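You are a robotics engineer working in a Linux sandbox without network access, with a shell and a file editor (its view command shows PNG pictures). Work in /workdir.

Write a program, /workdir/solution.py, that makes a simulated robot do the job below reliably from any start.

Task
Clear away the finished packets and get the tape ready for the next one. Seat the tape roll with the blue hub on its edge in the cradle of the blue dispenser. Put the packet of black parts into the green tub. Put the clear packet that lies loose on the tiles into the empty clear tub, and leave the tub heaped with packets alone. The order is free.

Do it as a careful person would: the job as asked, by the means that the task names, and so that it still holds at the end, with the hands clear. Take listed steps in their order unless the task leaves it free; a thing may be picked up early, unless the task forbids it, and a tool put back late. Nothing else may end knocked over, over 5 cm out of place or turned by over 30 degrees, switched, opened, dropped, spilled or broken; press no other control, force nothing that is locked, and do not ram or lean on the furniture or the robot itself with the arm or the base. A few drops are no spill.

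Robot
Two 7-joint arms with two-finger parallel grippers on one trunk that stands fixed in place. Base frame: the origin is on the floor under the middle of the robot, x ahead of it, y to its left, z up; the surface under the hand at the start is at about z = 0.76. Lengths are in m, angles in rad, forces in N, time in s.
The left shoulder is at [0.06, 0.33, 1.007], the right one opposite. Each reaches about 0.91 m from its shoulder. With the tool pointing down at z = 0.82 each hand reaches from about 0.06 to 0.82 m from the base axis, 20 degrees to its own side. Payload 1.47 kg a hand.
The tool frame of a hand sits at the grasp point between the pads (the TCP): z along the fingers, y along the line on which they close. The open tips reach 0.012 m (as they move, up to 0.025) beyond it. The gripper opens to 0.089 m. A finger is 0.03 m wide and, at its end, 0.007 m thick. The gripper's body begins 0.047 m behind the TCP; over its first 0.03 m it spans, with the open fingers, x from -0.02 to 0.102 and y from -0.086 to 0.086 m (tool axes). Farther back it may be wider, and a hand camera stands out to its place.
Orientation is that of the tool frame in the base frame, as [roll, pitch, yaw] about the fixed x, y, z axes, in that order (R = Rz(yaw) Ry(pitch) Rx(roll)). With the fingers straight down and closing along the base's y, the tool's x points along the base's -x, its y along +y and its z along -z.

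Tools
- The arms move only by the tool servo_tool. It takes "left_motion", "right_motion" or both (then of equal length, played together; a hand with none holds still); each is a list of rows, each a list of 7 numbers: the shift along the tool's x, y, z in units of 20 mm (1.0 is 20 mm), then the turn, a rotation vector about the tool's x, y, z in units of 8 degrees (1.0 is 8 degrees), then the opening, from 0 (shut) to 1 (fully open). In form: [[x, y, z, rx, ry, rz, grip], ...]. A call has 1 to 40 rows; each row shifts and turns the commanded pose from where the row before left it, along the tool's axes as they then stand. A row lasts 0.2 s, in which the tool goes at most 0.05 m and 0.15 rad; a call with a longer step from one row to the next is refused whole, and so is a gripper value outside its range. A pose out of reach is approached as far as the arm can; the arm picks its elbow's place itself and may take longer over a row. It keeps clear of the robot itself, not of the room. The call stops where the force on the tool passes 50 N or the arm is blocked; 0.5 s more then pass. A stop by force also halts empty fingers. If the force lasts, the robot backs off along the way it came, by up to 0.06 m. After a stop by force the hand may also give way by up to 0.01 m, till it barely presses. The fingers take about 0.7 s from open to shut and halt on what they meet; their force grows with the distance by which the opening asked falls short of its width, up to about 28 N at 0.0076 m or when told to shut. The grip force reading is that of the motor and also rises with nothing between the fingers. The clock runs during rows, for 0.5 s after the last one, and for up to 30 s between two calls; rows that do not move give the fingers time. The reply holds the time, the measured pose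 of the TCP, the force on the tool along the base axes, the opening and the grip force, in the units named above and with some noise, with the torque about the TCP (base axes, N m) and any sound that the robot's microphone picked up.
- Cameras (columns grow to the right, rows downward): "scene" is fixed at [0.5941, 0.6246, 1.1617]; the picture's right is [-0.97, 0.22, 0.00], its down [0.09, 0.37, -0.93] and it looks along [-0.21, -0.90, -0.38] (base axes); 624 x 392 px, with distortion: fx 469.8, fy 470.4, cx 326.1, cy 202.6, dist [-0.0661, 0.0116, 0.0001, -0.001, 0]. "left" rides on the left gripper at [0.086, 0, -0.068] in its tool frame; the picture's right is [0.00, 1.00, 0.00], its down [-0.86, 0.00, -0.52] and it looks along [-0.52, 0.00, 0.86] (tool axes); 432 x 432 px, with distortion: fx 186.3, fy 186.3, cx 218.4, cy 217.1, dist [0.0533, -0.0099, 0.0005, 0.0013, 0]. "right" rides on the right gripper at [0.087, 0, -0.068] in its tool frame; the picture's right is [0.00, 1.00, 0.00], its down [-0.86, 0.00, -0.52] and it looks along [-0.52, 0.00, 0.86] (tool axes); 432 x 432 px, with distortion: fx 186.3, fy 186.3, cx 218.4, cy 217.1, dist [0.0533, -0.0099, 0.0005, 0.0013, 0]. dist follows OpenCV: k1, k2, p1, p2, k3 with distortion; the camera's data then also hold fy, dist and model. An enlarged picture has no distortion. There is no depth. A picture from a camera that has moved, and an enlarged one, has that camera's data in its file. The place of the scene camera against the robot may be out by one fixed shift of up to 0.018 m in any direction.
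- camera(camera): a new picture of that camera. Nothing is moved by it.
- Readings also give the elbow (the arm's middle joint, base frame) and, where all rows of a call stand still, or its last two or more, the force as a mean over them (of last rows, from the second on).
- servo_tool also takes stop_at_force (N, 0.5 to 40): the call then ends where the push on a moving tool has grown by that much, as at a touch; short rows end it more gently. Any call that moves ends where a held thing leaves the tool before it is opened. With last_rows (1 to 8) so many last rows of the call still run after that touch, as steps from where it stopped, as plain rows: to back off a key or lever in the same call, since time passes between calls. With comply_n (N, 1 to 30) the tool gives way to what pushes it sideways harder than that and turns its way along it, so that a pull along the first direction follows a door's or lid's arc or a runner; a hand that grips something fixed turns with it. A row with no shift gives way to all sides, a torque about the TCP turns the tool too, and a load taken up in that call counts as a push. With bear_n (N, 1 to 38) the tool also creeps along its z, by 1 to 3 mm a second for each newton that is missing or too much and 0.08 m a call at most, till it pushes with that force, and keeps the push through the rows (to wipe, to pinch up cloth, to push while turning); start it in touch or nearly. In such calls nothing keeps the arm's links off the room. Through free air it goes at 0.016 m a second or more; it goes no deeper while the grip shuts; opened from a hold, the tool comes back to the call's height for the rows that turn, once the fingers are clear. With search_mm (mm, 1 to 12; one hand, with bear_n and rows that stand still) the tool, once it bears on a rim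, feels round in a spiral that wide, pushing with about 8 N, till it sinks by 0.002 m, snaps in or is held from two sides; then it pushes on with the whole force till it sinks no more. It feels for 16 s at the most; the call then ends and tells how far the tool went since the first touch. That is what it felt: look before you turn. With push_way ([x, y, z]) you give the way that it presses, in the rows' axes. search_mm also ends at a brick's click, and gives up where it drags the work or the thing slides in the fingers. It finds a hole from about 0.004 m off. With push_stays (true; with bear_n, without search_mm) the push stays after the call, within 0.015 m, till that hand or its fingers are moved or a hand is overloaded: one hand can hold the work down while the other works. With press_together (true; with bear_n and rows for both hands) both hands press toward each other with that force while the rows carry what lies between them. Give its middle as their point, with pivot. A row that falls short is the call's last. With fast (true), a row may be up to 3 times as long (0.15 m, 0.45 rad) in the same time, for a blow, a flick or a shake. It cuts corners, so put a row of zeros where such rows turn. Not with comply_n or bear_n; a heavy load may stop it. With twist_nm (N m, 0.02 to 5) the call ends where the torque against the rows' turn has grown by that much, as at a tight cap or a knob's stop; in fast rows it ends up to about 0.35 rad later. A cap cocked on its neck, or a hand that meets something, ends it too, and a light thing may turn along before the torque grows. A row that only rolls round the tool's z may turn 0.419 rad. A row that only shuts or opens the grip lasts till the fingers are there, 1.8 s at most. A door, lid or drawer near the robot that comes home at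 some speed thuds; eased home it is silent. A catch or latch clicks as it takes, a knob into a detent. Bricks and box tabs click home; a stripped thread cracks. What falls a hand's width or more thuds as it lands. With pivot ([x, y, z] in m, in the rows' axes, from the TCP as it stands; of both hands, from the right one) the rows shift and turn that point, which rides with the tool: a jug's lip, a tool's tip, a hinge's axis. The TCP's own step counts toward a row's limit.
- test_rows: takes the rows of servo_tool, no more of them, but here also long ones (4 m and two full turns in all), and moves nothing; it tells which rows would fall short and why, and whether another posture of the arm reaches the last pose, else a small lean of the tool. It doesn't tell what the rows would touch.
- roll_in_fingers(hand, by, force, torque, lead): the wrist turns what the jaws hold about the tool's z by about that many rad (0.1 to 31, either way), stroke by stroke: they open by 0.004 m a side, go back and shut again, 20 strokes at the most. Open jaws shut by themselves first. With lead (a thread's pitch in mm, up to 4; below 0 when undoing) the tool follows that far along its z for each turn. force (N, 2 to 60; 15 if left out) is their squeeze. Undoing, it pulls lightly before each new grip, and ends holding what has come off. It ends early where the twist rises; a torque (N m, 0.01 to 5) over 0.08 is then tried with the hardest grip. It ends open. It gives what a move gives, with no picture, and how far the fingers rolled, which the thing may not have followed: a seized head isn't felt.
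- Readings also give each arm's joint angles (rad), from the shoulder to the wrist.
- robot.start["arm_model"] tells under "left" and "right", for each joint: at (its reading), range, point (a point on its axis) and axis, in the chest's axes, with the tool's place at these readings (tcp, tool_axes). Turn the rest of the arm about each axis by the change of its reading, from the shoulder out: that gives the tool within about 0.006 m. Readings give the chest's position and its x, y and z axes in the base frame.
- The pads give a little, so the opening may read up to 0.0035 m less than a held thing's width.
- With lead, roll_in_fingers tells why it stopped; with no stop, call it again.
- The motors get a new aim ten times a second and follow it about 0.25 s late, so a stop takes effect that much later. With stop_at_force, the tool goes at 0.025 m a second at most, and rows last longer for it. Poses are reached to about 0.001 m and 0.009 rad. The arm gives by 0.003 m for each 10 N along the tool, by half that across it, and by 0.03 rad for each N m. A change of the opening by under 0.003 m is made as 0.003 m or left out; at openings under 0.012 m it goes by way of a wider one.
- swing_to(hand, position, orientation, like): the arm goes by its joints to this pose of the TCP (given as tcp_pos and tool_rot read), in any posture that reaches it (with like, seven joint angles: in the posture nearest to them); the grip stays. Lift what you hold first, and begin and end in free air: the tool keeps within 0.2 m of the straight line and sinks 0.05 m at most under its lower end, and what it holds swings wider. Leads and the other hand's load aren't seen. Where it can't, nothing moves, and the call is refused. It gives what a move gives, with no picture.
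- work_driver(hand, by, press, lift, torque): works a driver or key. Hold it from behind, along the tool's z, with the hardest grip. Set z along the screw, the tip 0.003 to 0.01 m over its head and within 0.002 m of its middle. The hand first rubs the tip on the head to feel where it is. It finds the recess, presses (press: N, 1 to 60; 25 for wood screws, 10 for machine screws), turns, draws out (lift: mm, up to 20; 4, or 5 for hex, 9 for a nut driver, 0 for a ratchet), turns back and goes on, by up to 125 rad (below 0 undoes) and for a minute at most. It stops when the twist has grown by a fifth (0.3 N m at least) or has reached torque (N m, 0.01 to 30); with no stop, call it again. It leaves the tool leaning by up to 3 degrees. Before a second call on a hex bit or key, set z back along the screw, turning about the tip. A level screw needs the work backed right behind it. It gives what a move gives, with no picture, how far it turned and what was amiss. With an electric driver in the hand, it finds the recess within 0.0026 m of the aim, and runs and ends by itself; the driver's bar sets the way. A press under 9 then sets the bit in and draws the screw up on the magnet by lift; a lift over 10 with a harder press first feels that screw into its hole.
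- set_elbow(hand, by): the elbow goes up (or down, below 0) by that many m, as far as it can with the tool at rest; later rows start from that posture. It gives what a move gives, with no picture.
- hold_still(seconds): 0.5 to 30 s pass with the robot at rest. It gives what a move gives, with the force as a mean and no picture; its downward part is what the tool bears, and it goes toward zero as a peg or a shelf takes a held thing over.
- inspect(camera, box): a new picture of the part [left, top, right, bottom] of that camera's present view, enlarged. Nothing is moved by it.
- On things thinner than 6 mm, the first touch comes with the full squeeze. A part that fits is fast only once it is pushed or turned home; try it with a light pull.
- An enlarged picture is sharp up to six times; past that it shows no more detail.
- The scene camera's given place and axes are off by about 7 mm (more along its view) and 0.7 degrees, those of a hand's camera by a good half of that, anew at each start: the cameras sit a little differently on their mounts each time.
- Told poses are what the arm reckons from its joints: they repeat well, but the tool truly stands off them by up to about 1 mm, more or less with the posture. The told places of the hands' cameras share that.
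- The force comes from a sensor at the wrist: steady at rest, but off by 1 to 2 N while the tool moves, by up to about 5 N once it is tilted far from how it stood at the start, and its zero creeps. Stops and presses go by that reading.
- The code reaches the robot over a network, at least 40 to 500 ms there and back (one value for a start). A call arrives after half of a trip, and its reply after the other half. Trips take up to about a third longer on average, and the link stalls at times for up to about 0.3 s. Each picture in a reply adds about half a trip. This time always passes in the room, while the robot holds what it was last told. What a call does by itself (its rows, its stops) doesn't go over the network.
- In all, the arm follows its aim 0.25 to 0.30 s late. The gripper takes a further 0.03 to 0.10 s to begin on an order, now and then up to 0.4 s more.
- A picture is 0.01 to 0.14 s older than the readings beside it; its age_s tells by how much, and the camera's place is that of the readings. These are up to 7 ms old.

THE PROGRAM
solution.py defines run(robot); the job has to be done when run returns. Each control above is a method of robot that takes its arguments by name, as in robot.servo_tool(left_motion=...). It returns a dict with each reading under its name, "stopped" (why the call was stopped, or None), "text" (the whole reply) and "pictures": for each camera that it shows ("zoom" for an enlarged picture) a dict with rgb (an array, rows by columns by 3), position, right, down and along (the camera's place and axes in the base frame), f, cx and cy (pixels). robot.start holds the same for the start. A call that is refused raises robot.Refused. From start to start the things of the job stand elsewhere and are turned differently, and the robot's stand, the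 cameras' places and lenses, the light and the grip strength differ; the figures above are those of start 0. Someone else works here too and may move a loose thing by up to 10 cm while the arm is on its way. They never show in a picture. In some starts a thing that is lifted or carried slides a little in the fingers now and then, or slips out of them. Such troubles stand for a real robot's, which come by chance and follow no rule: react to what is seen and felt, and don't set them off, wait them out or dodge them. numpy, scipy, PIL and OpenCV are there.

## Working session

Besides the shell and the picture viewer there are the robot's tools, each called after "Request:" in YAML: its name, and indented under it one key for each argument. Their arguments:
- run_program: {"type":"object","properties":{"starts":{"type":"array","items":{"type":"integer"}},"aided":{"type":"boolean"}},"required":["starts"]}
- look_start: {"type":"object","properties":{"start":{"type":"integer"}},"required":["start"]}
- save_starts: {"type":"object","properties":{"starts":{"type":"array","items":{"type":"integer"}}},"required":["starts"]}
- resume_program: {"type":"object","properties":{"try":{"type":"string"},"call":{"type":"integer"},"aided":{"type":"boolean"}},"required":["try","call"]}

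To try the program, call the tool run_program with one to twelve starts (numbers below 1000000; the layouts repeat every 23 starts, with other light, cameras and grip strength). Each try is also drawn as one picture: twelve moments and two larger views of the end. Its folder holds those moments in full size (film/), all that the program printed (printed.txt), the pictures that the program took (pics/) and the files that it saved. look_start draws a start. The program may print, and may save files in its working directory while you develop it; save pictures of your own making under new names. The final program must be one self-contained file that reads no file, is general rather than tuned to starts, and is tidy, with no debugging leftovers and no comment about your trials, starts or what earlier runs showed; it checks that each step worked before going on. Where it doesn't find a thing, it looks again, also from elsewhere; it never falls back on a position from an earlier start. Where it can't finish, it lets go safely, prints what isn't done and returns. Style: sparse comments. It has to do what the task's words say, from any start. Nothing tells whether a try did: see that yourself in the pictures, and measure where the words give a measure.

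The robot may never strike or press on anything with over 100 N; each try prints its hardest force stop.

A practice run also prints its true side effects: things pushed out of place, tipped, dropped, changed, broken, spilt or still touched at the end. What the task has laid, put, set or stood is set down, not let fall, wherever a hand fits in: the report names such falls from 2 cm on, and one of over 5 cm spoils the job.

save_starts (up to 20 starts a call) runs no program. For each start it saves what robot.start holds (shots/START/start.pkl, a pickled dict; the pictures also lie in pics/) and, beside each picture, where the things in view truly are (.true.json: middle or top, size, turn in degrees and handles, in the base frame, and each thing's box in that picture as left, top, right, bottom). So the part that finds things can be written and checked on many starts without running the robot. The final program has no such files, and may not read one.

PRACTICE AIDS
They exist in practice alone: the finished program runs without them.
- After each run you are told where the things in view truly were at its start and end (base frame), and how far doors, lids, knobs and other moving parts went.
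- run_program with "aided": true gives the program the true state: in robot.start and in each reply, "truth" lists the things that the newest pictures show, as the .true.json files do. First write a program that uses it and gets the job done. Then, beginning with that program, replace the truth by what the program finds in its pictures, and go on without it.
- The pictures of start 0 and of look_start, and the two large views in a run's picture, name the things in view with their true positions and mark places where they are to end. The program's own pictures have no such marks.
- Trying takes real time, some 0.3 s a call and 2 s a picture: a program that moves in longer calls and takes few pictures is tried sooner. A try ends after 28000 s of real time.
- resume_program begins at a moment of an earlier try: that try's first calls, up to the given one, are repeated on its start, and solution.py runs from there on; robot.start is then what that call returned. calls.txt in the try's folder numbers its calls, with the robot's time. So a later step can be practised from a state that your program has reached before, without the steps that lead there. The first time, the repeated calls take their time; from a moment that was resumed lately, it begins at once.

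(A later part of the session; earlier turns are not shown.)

```bash
cd /workdir/dev && cat p3_flat.py p3_solid.py
```

```text
# ---------------------------------------------------------------- finding packets and tubs

def ramp(value, low, high):
    return np.clip((value - low) / (high - low), 0, 1)


def tints(rgb):
    """Lightness, yellowness and greenness in log units, in which shade changes only the first."""
    r, g, b = np.moveaxis(np.log(rgb + 5), -1, 0)
    return np.dstack([(r + g + b) / 3, (r + g) / 2 - b, g - (r + b) / 2]).astype(np.float32)


def against_tiles(tint, seen, cell):
    """The tints less those of the bare tiles round about."""
    bright = seen & (tint[..., 0] > np.percentile(tint[seen][:, 0], 70) - 0.35)
    overall = np.array([np.percentile(tint[bright][:, k], q) for k, q in enumerate((60, 35, 40))], np.float32)
    tiles, window = overall, (int(0.12 / cell) | 1,) * 2
    for slack in (0.035, 0.022, 0.018):
        off = tint - tiles
        bare = seen & (off[..., 0] > -10 * slack) & (off[..., 1] < slack) & (off[..., 1] > -0.12)
        sums = np.dstack([tint, np.ones_like(tint[..., 0])]) * bare[..., None]
        sums = cv2.blur(cv2.blur(sums, window), window)
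        tiles = (sums[..., :3] + 0.01 * overall) / (sums[..., 3:] + 0.01)
    return tint - tiles


def materials(rgb, seen, cell):
    """How much each cell looks like each kind of surface, from 0 to 1."""
    light, yellow, green = np.moveaxis(against_tiles(tints(cv2.GaussianBlur(rgb, (0, 0), 0.8)), seen, cell), -1, 0)
    green = ramp(green - 0.5 * np.maximum(yellow, 0), 0.1, 0.25)
    plain = (1 - green) * ramp(yellow, -0.45, -0.25)
    grey = plain * ramp(-yellow, -0.12, -0.06)
    return {
        "green": green,
        "black": grey * ramp(-light, 0.45, 0.85),
        "smoky": grey * ramp(-light, 0.1, 0.25),
        "film": plain * ramp(yellow, 0.05, 0.1),
        "steel": plain * ramp(yellow, 0.02, 0.06) * ramp(-light, 0.15, 0.4),
        "amber": plain * ramp(yellow, 0.17, 0.26),
        "clear": plain * ramp(yellow, 0.008, 0.04) * ramp(-yellow, -0.19, -0.12) * ramp(light, -0.6, -0.35),
    }


class Boxes:
    """Means of the materials over boxes that lie, at one heading, about every cell of a grid."""

    def __init__(self, maps, seen, grid, yaw):
        self.maps, self.cell, self.n = maps, grid.cell, grid.n
        self.warp = cv2.getRotationMatrix2D(((grid.n - 1) / 2,) * 2, np.degrees(yaw), 1)
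        self.pad = int(0.11 / grid.cell)
        self.seen = seen.astype(np.float32)
        self.sums = {}

    def total(self, name, x0, x1, y0, y1):
        if name not in self.sums:
            image = cv2.warpAffine(self.seen * self.maps.get(name, 1), self.warp, (self.n, self.n))
            self.sums[name] = cv2.integral(np.pad(image, self.pad), sdepth=cv2.CV_32F)
        x0, x1, y0, y1 = (self.pad + int(round(v / self.cell + 0.5)) for v in (x0, x1, y0, y1))
        s, n = self.sums[name], self.n
        strip = s[y1:y1 + n] - s[y0:y0 + n]
        return (strip[:, x1:x1 + n] - strip[:, x0:x0 + n]) / ((x1 - x0) * (y1 - y0))

    def mean(self, name, box, unseen):
        share = self.total("seen", *box)
        fill = np.maximum(0.4 - share, 0)
        return (self.total(name, *box) + unseen * fill) / (share + fill)

    def inside(self, name, length, width):
        return self.mean(name, (-length / 2, length / 2, -width / 2, width / 2), 0)

    def sides(self, name, length, width, start, end, unseen):
        """Four strips along a rectangle's sides, from start to end outside it."""
        a, b = length / 2, width / 2
        u, v = a - 0.012, b - 0.012
        strips = [(a + start, a + end, -v, v), (-a - end, -a - start, -v, v),
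                  (-u, u, b + start, b + end), (-u, u, -b - end, -b - start)]
        return np.array([self.mean(name, strip, unseen) for strip in strips])

    def outline(self, name, length, width, band, gap=0.0):
        steps = (self.sides(name, length, width, -band - gap, -gap, 0.5)
                 - self.sides(name, length, width, gap, band + gap, 0.25))
        return 0.75 * steps.mean(0) + 0.25 * steps.min(0)


def like_black_packet(b):
    around = b.sides("black", 0.11, 0.06, 0.004, 0.02, 0.3)
    core = 0.5 * b.inside("black", 0.08, 0.02) + 0.5 * b.inside("black", 0.085, 0.045) - around.max(0)
    return core * (0.8 + 0.5 * b.outline("smoky", 0.128, 0.074, 0.012))


def like_clear_packet(b):
    around = b.sides("film", 0.118, 0.056, 0.004, 0.018, 0.3)
    body = b.inside("film", 0.115, 0.052) - 0.6 * around.mean(0) - 0.4 * around.max(0)
    return (body - 0.7 * b.inside("amber", 0.115, 0.052)) * (0.4 + 0.6 * ramp(b.inside("steel", 0.08, 0.03), 0.1, 0.5))


def like_green_tub(b):
    return b.outline("green", 0.162, 0.162, 0.012)


def like_clear_tub(b):
    return (b.outline("clear", 0.169, 0.123, 0.011, 0.002) * ramp(b.inside("clear", 0.14, 0.095), 0.1, 0.35)
            - 1.5 * b.inside("amber", 0.15, 0.10))


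# Scoring function, height of the outline, turn after which it looks the same.
LOOKS = {
    "black packet": (like_black_packet, 0.012, np.pi),
    "clear packet": (like_clear_packet, 0.007, np.pi),
    "green tub": (like_green_tub, 0.053, np.pi / 2),
    "clear tub": (like_clear_tub, 0.029, np.pi),
}


def spot(name, view, near, radius):
    """The best match for a packet or tub within the radius, as (score, place)."""
    judge, height, period = LOOKS[name]
    grid = Grid(near, radius + 0.11, 0.002 if radius < 0.25 else 0.0035)
    rgb, seen = view.from_above(grid, TABLE + height)
    if seen.sum() * grid.cell ** 2 < 0.005:
        return 0.0, None
    maps = materials(rgb, seen, grid.cell)
    rows, columns = np.indices(seen.shape) - (grid.n - 1) / 2
    allowed = np.hypot(rows, columns) * grid.cell <= radius

    def best_at(yaw):
        boxes = Boxes(maps, seen, grid, yaw)
        _, score, _, cell = cv2.minMaxLoc(judge(boxes) * allowed)
        return score, Place.upright(grid.point(*cv2.invertAffineTransform(boxes.warp) @ [*cell, 1]), yaw)

    _, rough = max(map(best_at, np.arange(0, period, np.pi / 18)), key=lambda found: found[0])
    return max(map(best_at, rough.yaw + np.linspace(-0.12, 0.12, 7)), key=lambda found: found[0])


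def holds_packet(name, tub, view):
    grid = Grid(tub.p, 0.2, 0.002)
    rgb, seen = view.from_above(grid, TABLE + 0.01)
    floor = seen & (abs(tub.local(grid.points())[:, :2]) < [0.045, 0.035]).all(1).reshape(seen.shape)
    material, least = ("black", 0.08) if name == "green tub" else ("film", 0.22)
    return floor.any() and materials(rgb, seen, grid.cell)[material][floor].mean() > least


# ---------------------------------------------------------------- measuring the roll and the dispenser

BLUE, NOTHING, TAPE = 0, 1, 2


class Slab:
    """An outline in a thing's x-z plane, drawn out along its y."""

    def __init__(self, outline, y0, y1, paint=BLUE):
        x, z = np.array(outline, float).T
        self.caps = np.array([np.c_[x, np.full(len(x), y), z] for y in (y0, y1)])
        self.middle, self.paint = (y0 + y1) / 2, paint
        self.convex = cv2.isContourConvex(np.c_[x, z].astype(np.float32) * 1000)

    def edge_points(self, spacing=0.003):
        ends = [(cap[k - 1], cap[k]) for cap in self.caps for k in range(len(cap))] + list(zip(*self.caps))
        rows = []
        for a, b in ends:
            count = int(np.linalg.norm(b - a) / spacing) + 1
            rows += [[*(a + (b - a) * (k + 0.5) / count), *unit(b - a)] for k in range(count)]
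        return rows

    def draw(self, image, view, place, scale):
        uv = (view.project(place.world(self.caps.reshape(-1, 3))) + 0.5) * scale - 0.5
        uv = np.round(uv * 16).astype(np.int32)
        if self.convex:
            faces = [cv2.convexHull(uv)]
        else:
            a, b = np.split(uv, 2)
            faces = [a, b, *np.stack([a, b, np.roll(b, 1, 0), np.roll(a, 1, 0)], 1)]
        for face in faces:
            cv2.fillPoly(image, [face], self.paint, shift=4)


def disc(radius, y0, y1, paint=BLUE, corners=64):
    angles = np.linspace(0, 2 * np.pi, corners, endpoint=False)
    return Slab(radius * np.c_[np.cos(angles), np.sin(angles)], y0, y1, paint)


WALL = np.array([(-111.4, 0), (-115.9, 50), (-111.4, 71.2), (-95, 71.9), (-65, 52), (-57, 50.3), (-49, 51.3),
                 (-16.3, 62.5), (-4.8, 64.7), (-4.8, 54), (4.8, 54), (4.8, 64.7), (13.6, 63.2), (30.3, 58.1),
                 (49.4, 36.4), (53.2, 0)]) / 1000
BODY = np.array([(-111.4, 0), (-115.1, 50), (-112, 73.7), (-99, 73), (-95, 69), (-65, 50), (-45, 48), (-43, 10),
                 (47, 10), (48, 25), (51.8, 24.2), (52, 0)]) / 1000
TAPE_HALF, AXLE_RADIUS, WALL_IN, WALL_OUT = 0.007, 0.0034, 0.0148, 0.028
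MODELS = {
    "dispenser": [Slab(WALL, -WALL_OUT, -WALL_IN), Slab(BODY, -WALL_IN, WALL_IN), Slab(WALL, WALL_IN, WALL_OUT)],
    "roll": [disc(AXLE_RADIUS, -AXLE_HALF, -HUB_HALF, corners=16), disc(HUB_RADIUS, -HUB_HALF, -TAPE_HALF),
             disc(ROLL_RADIUS, -TAPE_HALF, TAPE_HALF, TAPE),
             disc(HUB_RADIUS, TAPE_HALF, HUB_HALF), disc(AXLE_RADIUS, HUB_HALF, AXLE_HALF, corners=16)],
}
EDGES = {name: np.array([row for slab in slabs for row in slab.edge_points()]) for name, slabs in MODELS.items()}
# How far a fit may take each of a thing's three shifts and three turns from the guess.
PLAY = {"dispenser": [0.02, 0.02, 1e-6, 1e-6, 1e-6, 0.2], "roll": [0.02, 0.02, 0.02, 0.3, 1e-6, 0.3]}
MOUNT_PLAY = [0.004, 0.004, 0.004, 0.007, 0.007, 0.007]


def solids(places):
    return {name: places[name] for name in MODELS if name in places}


def render(view, scene, scale=1):
    """The paint that each pixel should show."""
    image = np.full(view.size[::-1] * scale, NOTHING, np.uint8)
    eye = view.camera.p
    for name in sorted(scene):
        side = scene[name].local(eye)[1]
        for slab in sorted(MODELS[name], key=lambda s: -abs(s.middle - side)):
            slab.draw(image, view, scene[name], scale)
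    if len(scene) == 2:
        eye_side, roll_side = scene["dispenser"].local(np.array([eye, scene["roll"].p]))[:, 1]
        for slab in MODELS["dispenser"][::2]:
            if (slab.middle - eye_side) * (slab.middle - roll_side) < 0:
                slab.draw(image, view, scene["dispenser"], scale)
    return image


def tile_yellowness(view, middle):
    rgb, seen = view.from_above(Grid(middle, 0.25, 0.005), TABLE)
    light, yellow, _ = tints(rgb)[seen].T
    return np.median(yellow[light >= np.median(light)])


def paints(view):
    """The paint that each pixel does show, graded from BLUE through NOTHING to TAPE."""
    if view.paints is None:
        light, yellow, green = np.moveaxis(tints(cv2.GaussianBlur(view.rgb, (0, 0), 0.7)), -1, 0)
        yellow = yellow - view.arm.white
        view.paints = ramp(yellow, -0.5, -0.15) + ramp(yellow, 0.06, 0.2) * ramp(-green, -0.35, -0.25)
    return view.paints


def sample(image, uv, interpolation=cv2.INTER_LINEAR):
    uv = uv.astype(np.float32)
    return cv2.remap(image, uv[..., 0], uv[..., 1], interpolation, borderMode=cv2.BORDER_REPLICATE)


def match_outline(view, scene, name, reach):
    """Pairs points of a thing's outline with the edges found near them: points, normals, pixels, found."""
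    place, edges = scene[name], EDGES[name]
    uv = view.project(place.world(edges[:, :3]))
    along = view.project(place.world(edges[:, :3] + 1e-4 * edges[:, 3:])) - uv
    normal = along[:, ::-1] * [1, -1] / (np.linalg.norm(along, axis=1, keepdims=True) + 1e-9)
    beside = uv[:, None] + normal[:, None] * np.array([-0.6, 0.6, -3, 3])[:, None]
    drawn = sample(render(view, scene, 4), (beside + 0.5) * 4 - 0.5, cv2.INTER_NEAREST).astype(int)
    rise = np.sign(drawn[:, 1] - drawn[:, 0])
    keep = (rise != 0) & (drawn[:, :2] == drawn[:, 2:]).all(1) & ((uv > 5) & (uv < view.size - 6)).all(1)
    keep &= sample(view.unblocked(), beside, cv2.INTER_NEAREST).all(1)
    if not keep.any():
        return None
    uv, normal = uv[keep], normal[keep] * rise[keep, None]

    span = max(3, int(reach * view.f / view.in_camera(place.p)[0, 2]))
    offsets = np.arange(-span - 3, span + 4)
    profile = sample(paints(view), uv[:, None] + normal[:, None] * offsets[:, None])
    low, high = np.sort(drawn[keep, :2], axis=1).T[..., None]
    profile = (np.clip(profile, low, high) - low) / (high - low)
    step = (profile[:, 6:] + profile[:, 5:-1] + profile[:, 4:-2] - profile[:, 2:-4] - profile[:, 1:-5] - profile[:, :-6]) / 3
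    pick = np.argmax(step * (1 - 0.3 * abs(offsets[3:-3]) / span), axis=1)
    found = step[np.arange(len(pick)), pick] > 0.35
    pixels = uv + normal * offsets[3:-3][pick, None]

    # The edge lies where the colours on its two sides are mixed half and half.
    for _ in range(2):
        colours = sample(view.rgb, pixels[:, None] + normal[:, None] * np.arange(-3, 4)[:, None])
        change = colours[:, -1:] - colours[:, :1]
        mixed = ((colours - colours[:, :1]) * change).sum(2) / ((change ** 2).sum(2) + 1)
        pixels = pixels + normal * (3.5 - np.clip(mixed, 0, 1).sum(1, keepdims=True))
    return edges[keep, :3], normal, pixels, found


def fit(name, views, scene, play=None, calibrate=False):
    """Draws a thing's outline onto its edges in the views; gives the share that matches and its place."""
    arm, guess = views[0].arm, scene[name]
    mount_before = arm.mount
    sigma = np.array([*(play or PLAY[name]), *(MOUNT_PLAY if calibrate else [])])
    x = np.r_[np.zeros(6), arm.mount][:len(sigma)] / sigma

    def placed(x):
        if calibrate:
            arm.mount = (x * sigma)[6:]
        return guess.nudged(x * sigma)

    def misses(x):
        place = placed(x)
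        return np.concatenate([((view.project(place.world(points)) - pixels) * normal).sum(1)
                               * view.in_camera(guess.p)[0, 2] / view.f
                               for view, (points, normal, pixels, _) in matches])

    for reach in (0.012, 0.008, 0.005, 0.003, 0.002, 0.001):
        matches = [(view, match_outline(view, {**scene, name: placed(x)}, name, reach)) for view in views]
        matches = [pair for pair in matches if pair[1] is not None]
        if sum(len(match[0]) for _, match in matches) < 20:
            arm.mount = mount_before
            return 0.0, guess
        found = np.concatenate([match[3] for _, match in matches])
        for _ in range(4):
            miss = misses(x)
            J = np.array([misses(x + 0.01 * e) - miss for e in np.eye(len(x))]).T / 0.01
            weight = found / (1 + (miss / (0.3 * reach)) ** 2) ** 2 / 0.001 ** 2
            x = x - np.linalg.solve((J.T * weight) @ J + np.eye(len(x)), (J.T * weight) @ miss + x)
    share = np.sum(found & (abs(misses(x)) < 0.001)) / max(len(found), 80)
    return share, placed(x)


def best_of(scored):
    return max(scored, key=lambda pair: pair[0])


def guesses(name, view, pixel):
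    yaws = np.arange(0, 2 * np.pi, np.pi / 8)
    if name == "dispenser":
        middle = view.on_plane(pixel, TABLE + 0.035)
        return [Place.upright(middle + 0.033 * heading(yaw), yaw) for yaw in yaws]
    on_edge = [Place.upright(view.on_plane(pixel, TABLE + ROLL_RADIUS), yaw, TABLE + ROLL_RADIUS) for yaw in yaws[:8]]
    lying = at_height(view.on_plane(pixel, TABLE + 0.033), TABLE + AXLE_HALF)
    return on_edge + [Place(lying, turn(yaw * UP) @ turn([np.pi / 2 - 0.23, 0, 0])) for yaw in yaws[::2]]


def climb(score, place):
    """Slides and turns a place on the table for as long as its score grows."""
    best = score(place)
    for step in (0.012, 0.006, 0.003):
        moves = [sign * step * np.array(m) for m in ((1, 0, 0), (0, 1, 0), (0, 0, 15)) for sign in (-1, 1)]
        for _ in range(6):
            tried = [Place(place.p + [x, y, 0], turn(yaw * UP) @ place.R) for x, y, yaw in moves]
            scores = [score(p) for p in tried]
            if max(scores) <= best:
                break
            best, place = max(scores), tried[int(np.argmax(scores))]
    return best, place


def search(name, view, scene, near, radius):
    """Rough places for the roll or the dispenser among the blue patches of a view, as (score, place)."""
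    others = {key: place for key, place in scene.items() if key != name}
    taken = cv2.dilate((render(view, others) != NOTHING).astype(np.uint8), np.ones((5, 5), np.uint8))
    free = (view.unblocked() > 0) & (taken == 0)
    blue = np.maximum(1 - paints(view), 0) * free
    bridge = np.ones((int(0.025 * view.f / (view.camera.p[2] - TABLE)) | 1,) * 2, np.uint8)
    count, labels = cv2.connectedComponents(cv2.dilate((blue > 0.5).astype(np.uint8), bridge))
    results = []
    for label in range(1, count):
        patch = blue * (labels == label)
        moments = cv2.moments(patch)
        pixel = np.array([moments["m10"], moments["m01"]]) / moments["m00"]
        middle = view.on_plane(pixel, TABLE + 0.04)
        area = moments["m00"] * (view.in_camera(middle)[0, 2] / view.f) ** 2
        if apart(middle, near) > radius or area < (0.004 if name == "dispenser" else 0.00012):
            continue

        def score(place):
            drawn = (render(view, {name: place}) == BLUE) & free
            return 2 * patch[drawn].sum() / (moments["m00"] + drawn.sum())

        results += [climb(score, place) for place in sorted(guesses(name, view, pixel), key=score)[-4:]]
    return sorted(results, key=lambda found: -found[0])


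def find(name, view, places, near, radius):
    """The best match for a thing in a view, as (score, place)."""
    if name in LOOKS:
        return spot(name, view, near, radius)
    scene = solids(places)
    starts = [place for _, place in search(name, view, scene, near, radius)[:6]]
    if name == "dispenser" and starts:
        starts.append(starts[0].nudged([-0.064, 0, 0, 0, 0, np.pi]))
    if name in scene:
        starts.append(scene[name])
    if name == "roll" and "dispenser" in scene:
        starts.append(seat_in(scene["dispenser"]))
    return best_of([fit(name, [view], {**scene, name: start}) for start in starts] + [(0.0, None)])
```

```bash
cd /workdir/dev && cat p4_arm.py
```

```text
# ---------------------------------------------------------------- reach and clearance

def fingertip(width):
    """How far the tips reach beyond the TCP; the fingers swing forward as they shut."""
    return np.sqrt(0.055 ** 2 - (width / 2 - 0.009) ** 2) - 0.030


def stretch(side, pose):
    """Distance from the shoulder to the wrist; the arm is straight at 0.649."""
    z = pose.R[:, 2]
    to_flange = pose.p - 0.247 * z - SHOULDER[side]
    along = to_flange @ z
    return np.hypot(along, np.linalg.norm(to_flange - along * z) - 0.076)


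def outward(side, p):
    return heading(bearing(p - SHOULDER[side]))


def within_reach(side, pose):
    while stretch(side, pose) > 0.641 and apart(pose.p, SHOULDER[side]) > 0.3:
        pose = pose.shifted(-0.002 * outward(side, pose.p))
    return pose


def easy_yaw(side, p):
    """The yaw at which the last joint is in the middle of its range."""
    return bearing(p - SHOULDER[side]) + SIGN[side] * np.pi


def yaws_like(side, p, yaw, period):
    middle = easy_yaw(side, p)
    options = middle + wrap(yaw - middle, period) + period * np.arange(-12, 13)
    return options[abs(options - middle) < 2.9]


def lined_up(side, place, period=np.pi, skew=0.0):
    """Poses in line with a thing, upright or leaning to gain reach."""
    out, along = outward(side, place.p)[:2], heading(place.yaw + skew)[:2]
    leans = [np.zeros(2)] + [a * way for a in np.arange(0.04, 0.5, 0.04) for way in (out, along * np.sign(along @ out))]
    return [Pose(place.p, yaw, lean) for yaw in yaws_like(side, place.p, place.yaw + skew, period) for lean in leans]


@lru_cache
def hand_points(width):
    inner, tip = width / 2, fingertip(width)
    half = [(0.015, inner, tip), (0.015, inner + 0.007, tip), (0.015, inner + 0.014, 0.0), (0.015, inner + 0.024, -0.025),
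            (0.02, inner + 0.042, -0.047), (0.038, 0.06, -0.075), (0.056, 0.015, -0.075)]
    points = [(sx * x, sy * y, z) for x, y, z in half for sx in (-1, 0, 1) for sy in (-1, 1)]
    return np.array(points + list(product((0.07, 0.086, 0.102), (-0.02, 0, 0.02), [-0.047])))


def gap_to(name, place, points):
    q = place.local(np.atleast_2d(points))
    if name == "roll":
        out = np.c_[np.hypot(q[:, 0], q[:, 2]) - ROLL_RADIUS, abs(q[:, 1]) - AXLE_HALF]
    elif name == "dispenser":
        out = np.c_[abs(q[:, 0] + 0.031) - 0.085, abs(q[:, 1]) - WALL_OUT, q[:, 2] - np.interp(q[:, 0], *WALL[2:-2].T)]
    else:
        out = np.c_[abs(q[:, :2]), q[:, 2]] - np.multiply(SIZE[name], [0.5, 0.5, 1])
        if "tub" in name:
            out = np.c_[out, -0.012 - out[:, :2].max(1)]
    return (np.linalg.norm(np.maximum(out, 0), axis=1) + np.minimum(out.max(1), 0)).min()


def awkwardness(side, pose, width, obstacles):
    """Cost of working at a pose; from HOPELESS on it is ruled out."""
    reach = max(stretch(side, pose), stretch(side, pose.shifted(0.03 * UP)))
    if reach > 0.644:
        return 2 * HOPELESS + reach
    points = pose.p + hand_points(width) @ pose.R.T
    gap = min([gap_to(name, place, points) for name, place in obstacles.items()]
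              + [np.hypot(*(points - shoulder)[:, :2].T).min() - 0.095 for shoulder in SHOULDER.values()])
    return (HOPELESS * (gap < 0.001) + 200 * max(0, 0.018 - gap) + 40 * max(0, reach - 0.632)
            + 30 * max(0, points[:, 0].max() - 0.8) + 1.5 * max(0, abs(pose.yaw - easy_yaw(side, pose.p)) - 2.4)
            + 12 * max(0, 0.42 - apart(pose.p, PARKING[OTHER[side]])))


def grazing(pose):
    """The pose at the height where the closing fingertips just clear the table."""
    lowest = min((hand_points(width) @ pose.R[2]).min() for width in (0.06, 0.03, 0.015))
    return pose.at(TABLE + 0.0015 - lowest)


# ---------------------------------------------------------------- arms

class Arm:
    def __init__(self, robot, side):
        self.robot, self.side = robot, side
        self.mount, self.white, self.opening = np.zeros(6), 0.0, OPEN
        self.pose = Pose(None, SIGN[side] * (robot.start[f"{side}_joint angles"][6] + np.pi - 0.5))
        self.read(robot.start)
        self.lens = View(robot.start["pictures"][side], self)

    def read(self, reply):
        R = Rotation.from_euler("xyz", reply[f"{self.side}_tool_rot"]).as_matrix()
        lean = R[:2, 2] / np.sinc(np.arccos(np.clip(-R[2, 2], -1, 1)) / np.pi)
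        yaw = bearing(-turn([-lean[1], lean[0], 0]) @ R[:, 0])
        yaw = self.pose.yaw + wrap(yaw - self.pose.yaw, 2 * np.pi)
        self.pose = Pose(np.array(reply[f"{self.side}_tcp_pos"]), yaw, lean)
        self.width = reply[f"{self.side}_width"]

    @property
    def tool(self):
        return Place(self.pose.p, self.pose.R)

    @property
    def holding(self):
        return self.opening == 0 and self.width > 0.001

    def rows(self, waypoints, step):
        rows, start = [], self.pose
        for goal in waypoints:
            angle = abs(goal.yaw - start.yaw) + np.linalg.norm(goal.lean - start.lean)
            count = int(max(np.linalg.norm(goal.p - start.p) / step, angle / 0.14)) + 1
            poses = [Pose(*(a + (b - a) * k / count for a, b in zip(start, goal))) for k in range(count + 1)]
            for a, b in zip(poses, poses[1:]):
                spin = Rotation.from_matrix(a.R.T @ b.R).as_rotvec() / np.radians(8)
                rows.append([*((b.p - a.p) @ a.R / 0.02).tolist(), *spin.tolist(), self.opening / OPEN])
            start = goal
        return rows

    def send(self, rows, **options):
        # A call turns by less than half a turn, so that the winding of the wrist stays known.
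        for first in range(0, len(rows), 22):
            try:
                reply = self.robot.servo_tool(**{f"{self.side}_motion": rows[first:first + 22]}, **options)
            except self.robot.Refused as refusal:
                raise Setback(str(refusal))
            self.read(reply)
            if reply["stopped"]:
                return reply["stopped"]
        return None

    def move(self, *waypoints, step=0.04):
        stopped = self.send(self.rows(waypoints, step))
        if stopped:
            raise Setback(stopped)

    def feel(self, goal, force, step=0.003):
        """Goes toward the goal and ends at the first touch."""
        stopped = self.send(self.rows([goal], step), stop_at_force=force)
        if stopped and "left the tool" in stopped:
            raise Setback(stopped)

    def settle(self, goal, tolerance=0.002):
        for _ in range(3):
            if np.linalg.norm(self.pose.p - goal.p) + 0.08 * abs(self.pose.R - goal.R).max() < tolerance:
                return
            self.move(goal, step=0.02)
        if np.linalg.norm(self.pose.p - goal.p) > 0.004 or abs(self.pose.R - goal.R).max() > 0.04:
            raise Setback(f"the {self.side} hand falls short of its goal")

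    def rise(self, height=CARRY):
        if self.pose.p[2] < height - 0.004:
            heights = np.linspace(self.pose.p[2], height, 4)[1:]
            self.move(*(within_reach(self.side, self.pose.at(z)) for z in heights), step=0.025)

    def travel(self, goal, height=CARRY):
        """Goes over the things on the table, rising first and sinking last."""
        goal = within_reach(self.side, goal)
        if apart(goal.p, self.pose.p) < 0.03 and abs(goal.yaw - self.pose.yaw) < 0.3:
            height = min(height, self.pose.p[2])
        self.rise(height)
        above = [within_reach(self.side, goal.at(height))] if goal.p[2] < height - 0.004 else []
        self.move(*above, goal, step=0.03 if self.holding else 0.04)

    def jaws(self, opening):
        self.opening = float(np.clip(opening, 0, OPEN))
        self.send([[0, 0, 0, 0, 0, 0, self.opening / OPEN]] * 3)

    def set_down(self, pose, force):
        """Lowers what is held till it touches, lets go and draws back."""
        self.travel(pose.shifted(0.035 * UP))
        self.settle(pose.shifted(0.035 * UP), 0.003)
        self.feel(pose.shifted(-0.015 * UP), force)
        self.move(self.pose.shifted(0.001 * UP))
        self.jaws(self.width + 0.022)
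        back = UP if np.linalg.norm(pose.lean) < 0.6 else -pose.R[:, 2]
        self.move(within_reach(self.side, self.pose.shifted(0.05 * back)), step=0.02)
        self.rise()

    def park(self):
        p = PARKING[self.side]
        if np.linalg.norm(self.pose.p - p) > 0.03:
            self.travel(Pose(p, np.clip(self.pose.yaw, *(easy_yaw(self.side, p) + [-2.4, 2.4]))))

    def look(self, at=None, radius=None):
        """A picture from the hand's camera, enlarged about a point if one is given."""
        if at is None:
            return View(self.robot.camera(camera=self.side)["pictures"][self.side], self)
        lens = self.lens
        lens.tool = self.tool
        half = np.clip(radius * lens.f / max(lens.in_camera(at)[0, 2], 0.05), 36, 215)
        u, v = np.clip(lens.project(at)[0], half, lens.size - half)
        box = [int(u - half), int(v - half), int(u + half), int(v + half)]
        return View(self.robot.inspect(camera=self.side, box=box)["pictures"]["zoom"], self)
```

```bash
cd /workdir/dev && cat p5_job.py
```

```text
# ---------------------------------------------------------------- planning

Plan = namedtuple("Plan", "cost side pose opening")
ROLL_OPENING, AXLE_OPENING = 0.066, 0.036
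AXLE_LEAN = np.radians(30)
PINCH, FINGER_CORNER = np.array([0, 0, 0.024]), np.array([0.012, 0, 0.025])


def cheapest(plans):
    return min(plans, key=lambda plan: plan.cost)


def askew(pose):
    """How far the line between the fingers is off level."""
    return abs(pose.R[2, 1])


def packet_grips(side, name, packet):
    openings = (OPEN, 0.072, 0.056) if name == "clear packet" else (OPEN, 0.072)
    for skew, opening in product((0, -0.3, 0.3, -0.6, 0.6), openings):
        for pose in lined_up(side, packet, skew=skew):
            cost = 1.5 * abs(skew) + 2 * skew ** 2 + 25 * (OPEN - opening) + 4 * np.linalg.norm(pose.lean) + 10 * askew(pose)
            yield Plan(cost, side, grazing(pose.placing(PINCH, packet.p)), opening)


def packet_drops(side, name, tub, held):
    """Ways to lay a packet, held at this place in the tool's frame, along the middle of a tub."""
    for pose in lined_up(side, tub, LOOKS[name][2], skew=held.yaw):
        yield Plan(2 * np.linalg.norm(pose.lean) + askew(pose), side, grazing(pose.placing(PINCH, tub.p)), 0.03)


def roll_grips(roll):
    if standing(roll):
        for pose in lined_up("right", roll):
            cost = 2 * np.linalg.norm(pose.lean) + 15 * askew(pose)
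            yield Plan(cost, "right", pose.placing(AXLE_IN_HAND, roll.p), ROLL_OPENING)
        return
    # A roll on its side is taken by the axle, with the fingers slanted so that it can be stood up.
    axle = roll.R[:, 1] * np.sign(roll.R[2, 1])
    tilt = np.arccos(min(axle[2], 1))
    follow = -axle[:2] * max(0, tilt - 0.28) / max(np.sin(tilt), 0.01)
    for yaw in yaws_like("right", roll.p, 0, np.pi / 12):
        pose = Pose(roll.p, yaw, AXLE_LEAN * heading(yaw)[:2] + follow)
        over_hub = roll.p + HUB_HALF * (UP if tilt < 0.28 else axle)
        yield Plan(0, "right", pose.placing(FINGER_CORNER, over_hub), AXLE_OPENING)


def roll_drops(seat, held):
    for yaw, lean in product(yaws_like("right", seat.p, seat.yaw, np.pi), np.arange(-0.48, 0.49, 0.04)):
        pose = Pose(seat.p, yaw, lean * heading(seat.yaw)[:2]).placing(held.p, seat.p)
        yield Plan(2 * abs(lean) + 10 * (stretch("right", pose.shifted(0.07 * UP)) > 0.641), "right", pose, 0.045)


def free_spots(places, room):
    """Points on the tiles with their cost, which grows where there is less than this room about them."""
    for x, y in product(np.arange(0.38, 0.65, 0.03), np.arange(-0.5, 0.2, 0.03)):
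        p = np.array([x, y, TABLE + 0.01])
        gap = min(-0.01 if "tub" in name and apart(p, place.p) < 0.09 else gap_to(name, place, p)
                  for name, place in places.items())
        if gap > 0.05:
            yield 60 * max(0, room - gap), at_height(p, TABLE)


# ---------------------------------------------------------------- the job

WORKPLACE = np.array([0.55, -0.1, TABLE])
# Pairs of viewpoints for the left and the right hand: x, y, z, yaw.
STATIONS = [((0.45, 0.12, 1.11, 0.1), (0.45, -0.25, 1.11, -0.1)),
            ((0.58, 0.08, 1.06, 3.0), (0.60, -0.25, 1.06, -3.0)),
            ((0.42, 0.00, 1.08, 1.4), (0.45, -0.38, 1.08, -1.4)),
            ((0.62, 0.18, 1.02, 0.0), (0.64, -0.20, 1.02, -0.3))]
ZOOM = {"dispenser": 0.115, "roll": 0.075}


class Job:
    def __init__(self, robot):
        self.arms = {side: Arm(robot, side) for side in SIGN}
        self.places = {}
        self.stations = cycle(STATIONS)
        self.calibrated = False
        self.failed_plans = []
        self.picked_with = None

    def use(self, side):
        self.arms[OTHER[side]].park()
        return self.arms[side]

    def choose(self, plans, ignore=(), places=None):
        obstacles = {name: place for name, place in (places or self.places).items() if name not in ignore}
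        best = Plan(np.inf, "right", None, OPEN)
        for plan in sorted(plans, key=lambda plan: plan.cost):
            if plan.cost >= best.cost:
                break
            cost = plan.cost + awkwardness(plan.side, plan.pose, plan.opening, obstacles)
            cost += 0.1 * abs(plan.pose.yaw - self.arms[plan.side].pose.yaw)
            cost += sum(1.5 for old in self.failed_plans if old.side == plan.side
                        and apart(old.pose.p, plan.pose.p) < 0.02 and abs(old.pose.yaw - plan.pose.yaw) < 0.15)
            best = cheapest([best, plan._replace(cost=cost)])
        return best

    # ---- looking

    def survey(self, wanted):
        for _ in STATIONS:
            if all(name in self.places for name in wanted):
                return
            views = []
            for side, (*p, yaw) in zip(SIGN, next(self.stations)):
                arm = self.use(side)
                arm.opening = OPEN
                arm.travel(Pose(np.array(p), yaw))
                views.append(arm.look())
                arm.white = tile_yellowness(views[-1], WORKPLACE)
            for name in LEAST:
                if name not in self.places:
                    score, place = best_of(find(name, view, self.places, WORKPLACE, 0.5) for view in views)
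                    if score >= LEAST[name]:
                        self.places[name] = place

    def require(self, name):
        self.survey([name])
        if name not in self.places:
            raise Setback(f"the {name} is nowhere to be seen")
        return self.places[name]

    def observe(self, arm, name, also=None):
        """Takes a thing's place anew; gives how far that is from where it was thought to be, and the view."""
        before = self.places[name]
        middle = middle_of(name, before)
        for zoom in ([(middle, ZOOM[name]), ()] if name in ZOOM else [()]):
            view = arm.look(*zoom)
            score, place = find(name, view, {**self.places, **(also or {})}, middle, 0.15)
            if score >= LEAST[name]:
                self.places[name] = place
                return shift_between(name, before, place), view
        del self.places[name]
        raise Setback(f"the {name} is not where it was")

    def examine(self, name, side, yaw=None):
        """Hovers over a thing till it is seen where it was thought to be."""
        arm = self.use(side)
        arm.opening = OPEN
        for _ in range(5):
            middle = middle_of(name, self.places[name])
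            facing = np.clip(arm.pose.yaw if yaw is None else yaw, *(easy_yaw(side, middle) + [-2.8, 2.8]))
            arm.travel(Pose(at_height(middle + 0.03 * heading(facing), 0.96), facing), 0.935)
            moved, view = self.observe(arm, name)
            if moved < 0.02:
                return view
        raise Setback(f"the {name} doesn't stay put")

    def close_in(self, name, planner, heights, also=lambda: None):
        """Nears a thing stage by stage, starting over whenever it is seen elsewhere; gives the plan."""
        stage = 0
        for _ in range(12):
            plan = planner()
            if plan.cost >= HOPELESS and stage > 0:
                raise Setback(f"no hand can get at the {name}")
            if stage == len(heights):
                return plan
            arm = self.use(plan.side)
            if not arm.holding:
                arm.opening = plan.opening
            arm.travel(plan.pose.shifted(heights[stage] * UP), max(CARRY, plan.pose.p[2] + 0.075))
            moved, _ = self.observe(arm, name, also())
            stage = stage + 1 if moved < 0.015 else 0
        raise Setback(f"the {name} doesn't stay put")

    def calibrate(self):
        """Looks at the dispenser from all round, which also shows how the right camera sits on its mount."""
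        self.require("dispenser")
        views = [self.examine("dispenser", "right", yaw) for yaw in (-0.4, -1.6, -3.0, -4.7)]
        share, place = fit("dispenser", views, solids(self.places), calibrate=True)
        if share < 0.55:
            self.arms["right"].mount = np.zeros(6)
            raise Setback("the views of the dispenser don't agree")
        self.places["dispenser"], self.calibrated = place, True

    def is_done(self, name):
        goal = GOAL_OF[name]
        place = self.require(goal)
        if name != "roll":
            side = min(SIGN, key=lambda side: apart(place.p, SHOULDER[side]) - 0.15 * (self.arms[side].pose.p[2] < 1.05))
            view = self.examine(goal, side)
            return holds_packet(goal, self.places[goal], view)
        if name not in self.places or apart(self.places[name].p, place.p) > 0.03:
            return False
        self.examine(goal, "right", -0.5)
        self.observe(self.arms["right"], name)
        return shift_between(name, self.places[name], seat_in(self.places[goal])) < 0.0065

    # ---- picking up

    def pick(self, name, planner, heights, force):
        plan = self.close_in(name, planner, heights)
        arm, pose = self.use(plan.side), plan.pose
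        arm.opening = plan.opening
        self.failed_plans.append(plan)
        arm.travel(pose.shifted(0.03 * UP))
        arm.settle(pose.shifted(0.03 * UP), 0.003)
        if name == "roll" and not standing(self.places[name]):
            arm.feel(pose.shifted(-0.008 * UP), force, 0.002)
            arm.move(arm.pose.shifted(0.001 * UP))
        else:
            arm.feel(pose, force, 0.01)
            if self.observe(arm, name)[0] > 0.022:
                self.failed_plans.pop()
                raise Setback(f"the {name} has moved")
        if arm.pose.p[2] > pose.p[2] + 0.012:
            raise Setback(f"the fingers met something above the {name}")
        arm.jaws(0)
        self.picked_with = arm.pose
        if not arm.holding:
            raise Setback(f"the fingers missed the {name}")
        self.failed_plans.pop()
        return arm, arm.tool.relative(self.places.pop(name))

    # ---- packets

    def plan_packet(self, name, places=None):
        places = places or self.places
        plans = []
        for side in SIGN:
            grip = self.choose(packet_grips(side, name, places[name]), [name], places)
            drop = self.choose(packet_drops(side, GOAL_OF[name], places[GOAL_OF[name]], Place.upright(UP, 0)), [name])
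            in_use = self.arms[side].pose.p[2] < 1.05
            plans.append(grip._replace(cost=grip.cost + min(drop.cost, 4) - 0.5 * in_use))
        return cheapest(plans)

    def clear_away(self, name):
        tub = GOAL_OF[name]
        arm, held = self.pick(name, lambda: self.plan_packet(name), (0.16, 0.065), 5)
        arm.rise()

        def planner():
            return self.choose(packet_drops(arm.side, tub, self.places[tub], held))

        if planner().cost > 4:
            self.pass_on(arm, name, held)
            return
        plan = self.close_in(tub, planner, (0.13, 0.075))
        arm.set_down(plan.pose, 2.5)

    def pass_on(self, arm, name, held):
        """Lays the packet on the tiles where the other hand can take it."""
        other = SHOULDER[OTHER[arm.side]]
        plan = self.choose(Plan(cost + 8 * max(0, apart(p, other) - 0.55), arm.side, grazing(Pose(p, yaw)), OPEN)
                           for cost, p in free_spots(self.places, 0.1) for yaw in yaws_like(arm.side, p, 0, np.pi / 2))
        arm.set_down(plan.pose, 2.5)
        self.places[name] = Place.upright(plan.pose.p, plan.pose.yaw - held.yaw)

    # ---- the roll

    def measure_held(self, arm, held):
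        """The roll's place in the tool's frame, wherever it has slid in the fingers."""
        roll = arm.tool.absolute(held)
        scene = {**solids(self.places), "roll": roll}
        view = arm.look(roll.p, 0.065)
        slides = [arm.pose.R @ [x, 0, z] for x, z in ((0, 0), (0.012, 0), (-0.012, 0), (0, 0.012))]
        share, roll = best_of(fit("roll", [view], {**scene, "roll": roll._replace(p=roll.p + by)}) for by in slides)
        if share < 0.35:
            raise Setback("the roll isn't seen in the fingers")
        return arm.tool.relative(roll)

    def stand_up(self, arm, held):
        def poses(p):
            for yaw in easy_yaw("right", p) + np.arange(-1.0, 1.1, 0.5):
                yield Pose(p, yaw, (AXLE_LEAN - np.pi / 2) * heading(yaw)[:2]).placing(held.p, p + ROLL_RADIUS * UP)

        plan = self.choose(Plan(cost + 10 * abs(apart(p, SHOULDER["right"]) - 0.48), "right", pose, 0.03)
                           for cost, p in free_spots(self.places, 0.13) for pose in poses(p))
        if plan.cost >= HOPELESS:
            raise Setback("there is no room to stand the roll up")
        pose, spot_for_roll = plan.pose, plan.pose.p + plan.pose.R @ held.p
        arm.travel(pose.shifted(0.06 * UP), 0.94)
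        held = self.measure_held(arm, held)
        axle = pose.R @ held.R[:, 1]
        droop = np.arcsin(axle[2]) * np.sign(axle @ heading(pose.yaw))
        pose = pose._replace(lean=pose.lean - droop * heading(pose.yaw)[:2]).placing(held.p, spot_for_roll)
        arm.set_down(pose, 1.2)
        self.places["roll"] = Place.upright(spot_for_roll, pose.yaw + np.pi / 2, spot_for_roll[2])

    def insert(self, arm, held):
        def planner():
            return self.choose(roll_drops(seat_in(self.places["dispenser"]), held), ["dispenser"])

        for offset in (0, 0.002, -0.002, 0.004, -0.004):
            self.close_in("dispenser", planner, [0.075], lambda: {"roll": arm.tool.absolute(held)})
            held = self.measure_held(arm, held)
            dispenser = self.places["dispenser"]
            pose = planner().pose.shifted(offset * dispenser.R[:, 0])
            arm.travel(pose.shifted(0.06 * UP))
            arm.settle(pose.shifted(0.06 * UP), 0.001)
            arm.feel(pose.shifted(0.025 * UP), 4, 0.005)
            if arm.pose.p[2] < pose.p[2] + 0.03:
                arm.settle(pose.shifted(0.025 * UP), 0.001)
                arm.feel(pose.shifted(-0.008 * UP), 4)
            if arm.pose.p[2] < pose.p[2] + 0.005:
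                arm.jaws(0.045)
                arm.move(within_reach("right", arm.pose.shifted(0.05 * UP)), step=0.02)
                self.places["roll"] = seat_in(dispenser)
                return
            arm.move(arm.pose.at(pose.p[2] + 0.06), step=0.02)
        raise Setback("the axle doesn't find the notches")

    def seat_roll(self):
        upright = standing(self.places["roll"])
        heights = (0.12, 0.06) if upright else (0.13, 0.06)
        arm, held = self.pick("roll", lambda: self.choose(roll_grips(self.places["roll"]), ["roll"]), heights, 2)
        arm.rise(arm.pose.p[2] + 0.08)
        if abs(held.R[1, 1]) > 0.7:
            self.insert(arm, Place(held.p * [1, 0, 1], np.eye(3)))
        else:
            self.stand_up(arm, held)

    # ---- all of it

    def let_go(self):
        """Puts back whatever is still held and lifts the hands clear."""
        for arm in self.arms.values():
            with suppress(Setback):
                if arm.holding:
                    arm.set_down(self.picked_with, 2)
            with suppress(Setback):
                if arm.opening == 0 and not arm.holding:
                    arm.jaws(0.03)
                arm.rise(0.93)

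    def blocked_by_roll(self, name):
        if name == "roll" or not {name, GOAL_OF[name], "roll", "dispenser"} <= set(self.places):
            return False
        seated = {**self.places, "roll": seat_in(self.places["dispenser"])}
        return self.plan_packet(name).cost > self.plan_packet(name, seated).cost + 1

    def attend_to(self, name):
        """Takes one thing a step further and tells whether it is where it belongs."""
        if self.is_done(name):
            return True
        self.require(name)
        if name == "roll":
            if not self.calibrated:
                self.calibrate()
            self.seat_roll()
        else:
            self.clear_away(name)
        return self.is_done(name)

    def work(self):
        tries = dict.fromkeys(GOAL_OF, 0)
        with suppress(Setback):
            self.survey(LEAST)
            self.calibrate()
        # The second round makes sure that everything still holds.
        for _ in range(2):
            left = [name for name in GOAL_OF]
            while due := [name for name in left if tries[name] < 8]:
                name = min(due, key=lambda name: tries[name] // 3 + self.blocked_by_roll(name) / 2)
                try:
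                    if self.attend_to(name):
                        left.remove(name)
                        continue
                except Setback as setback:
                    print(f"{name}: {setback}")
                    self.let_go()
                tries[name] += 1
        for arm in self.arms.values():
            with suppress(Setback):
                arm.park()
        return left


def run(robot):
    left = Job(robot).work()
    for name in left:
        print(f"Not done: the {name} is not in the {GOAL_OF[name]}.")
    if not left:
        print("Done: both packets are in their tubs and the roll is seated.")
```

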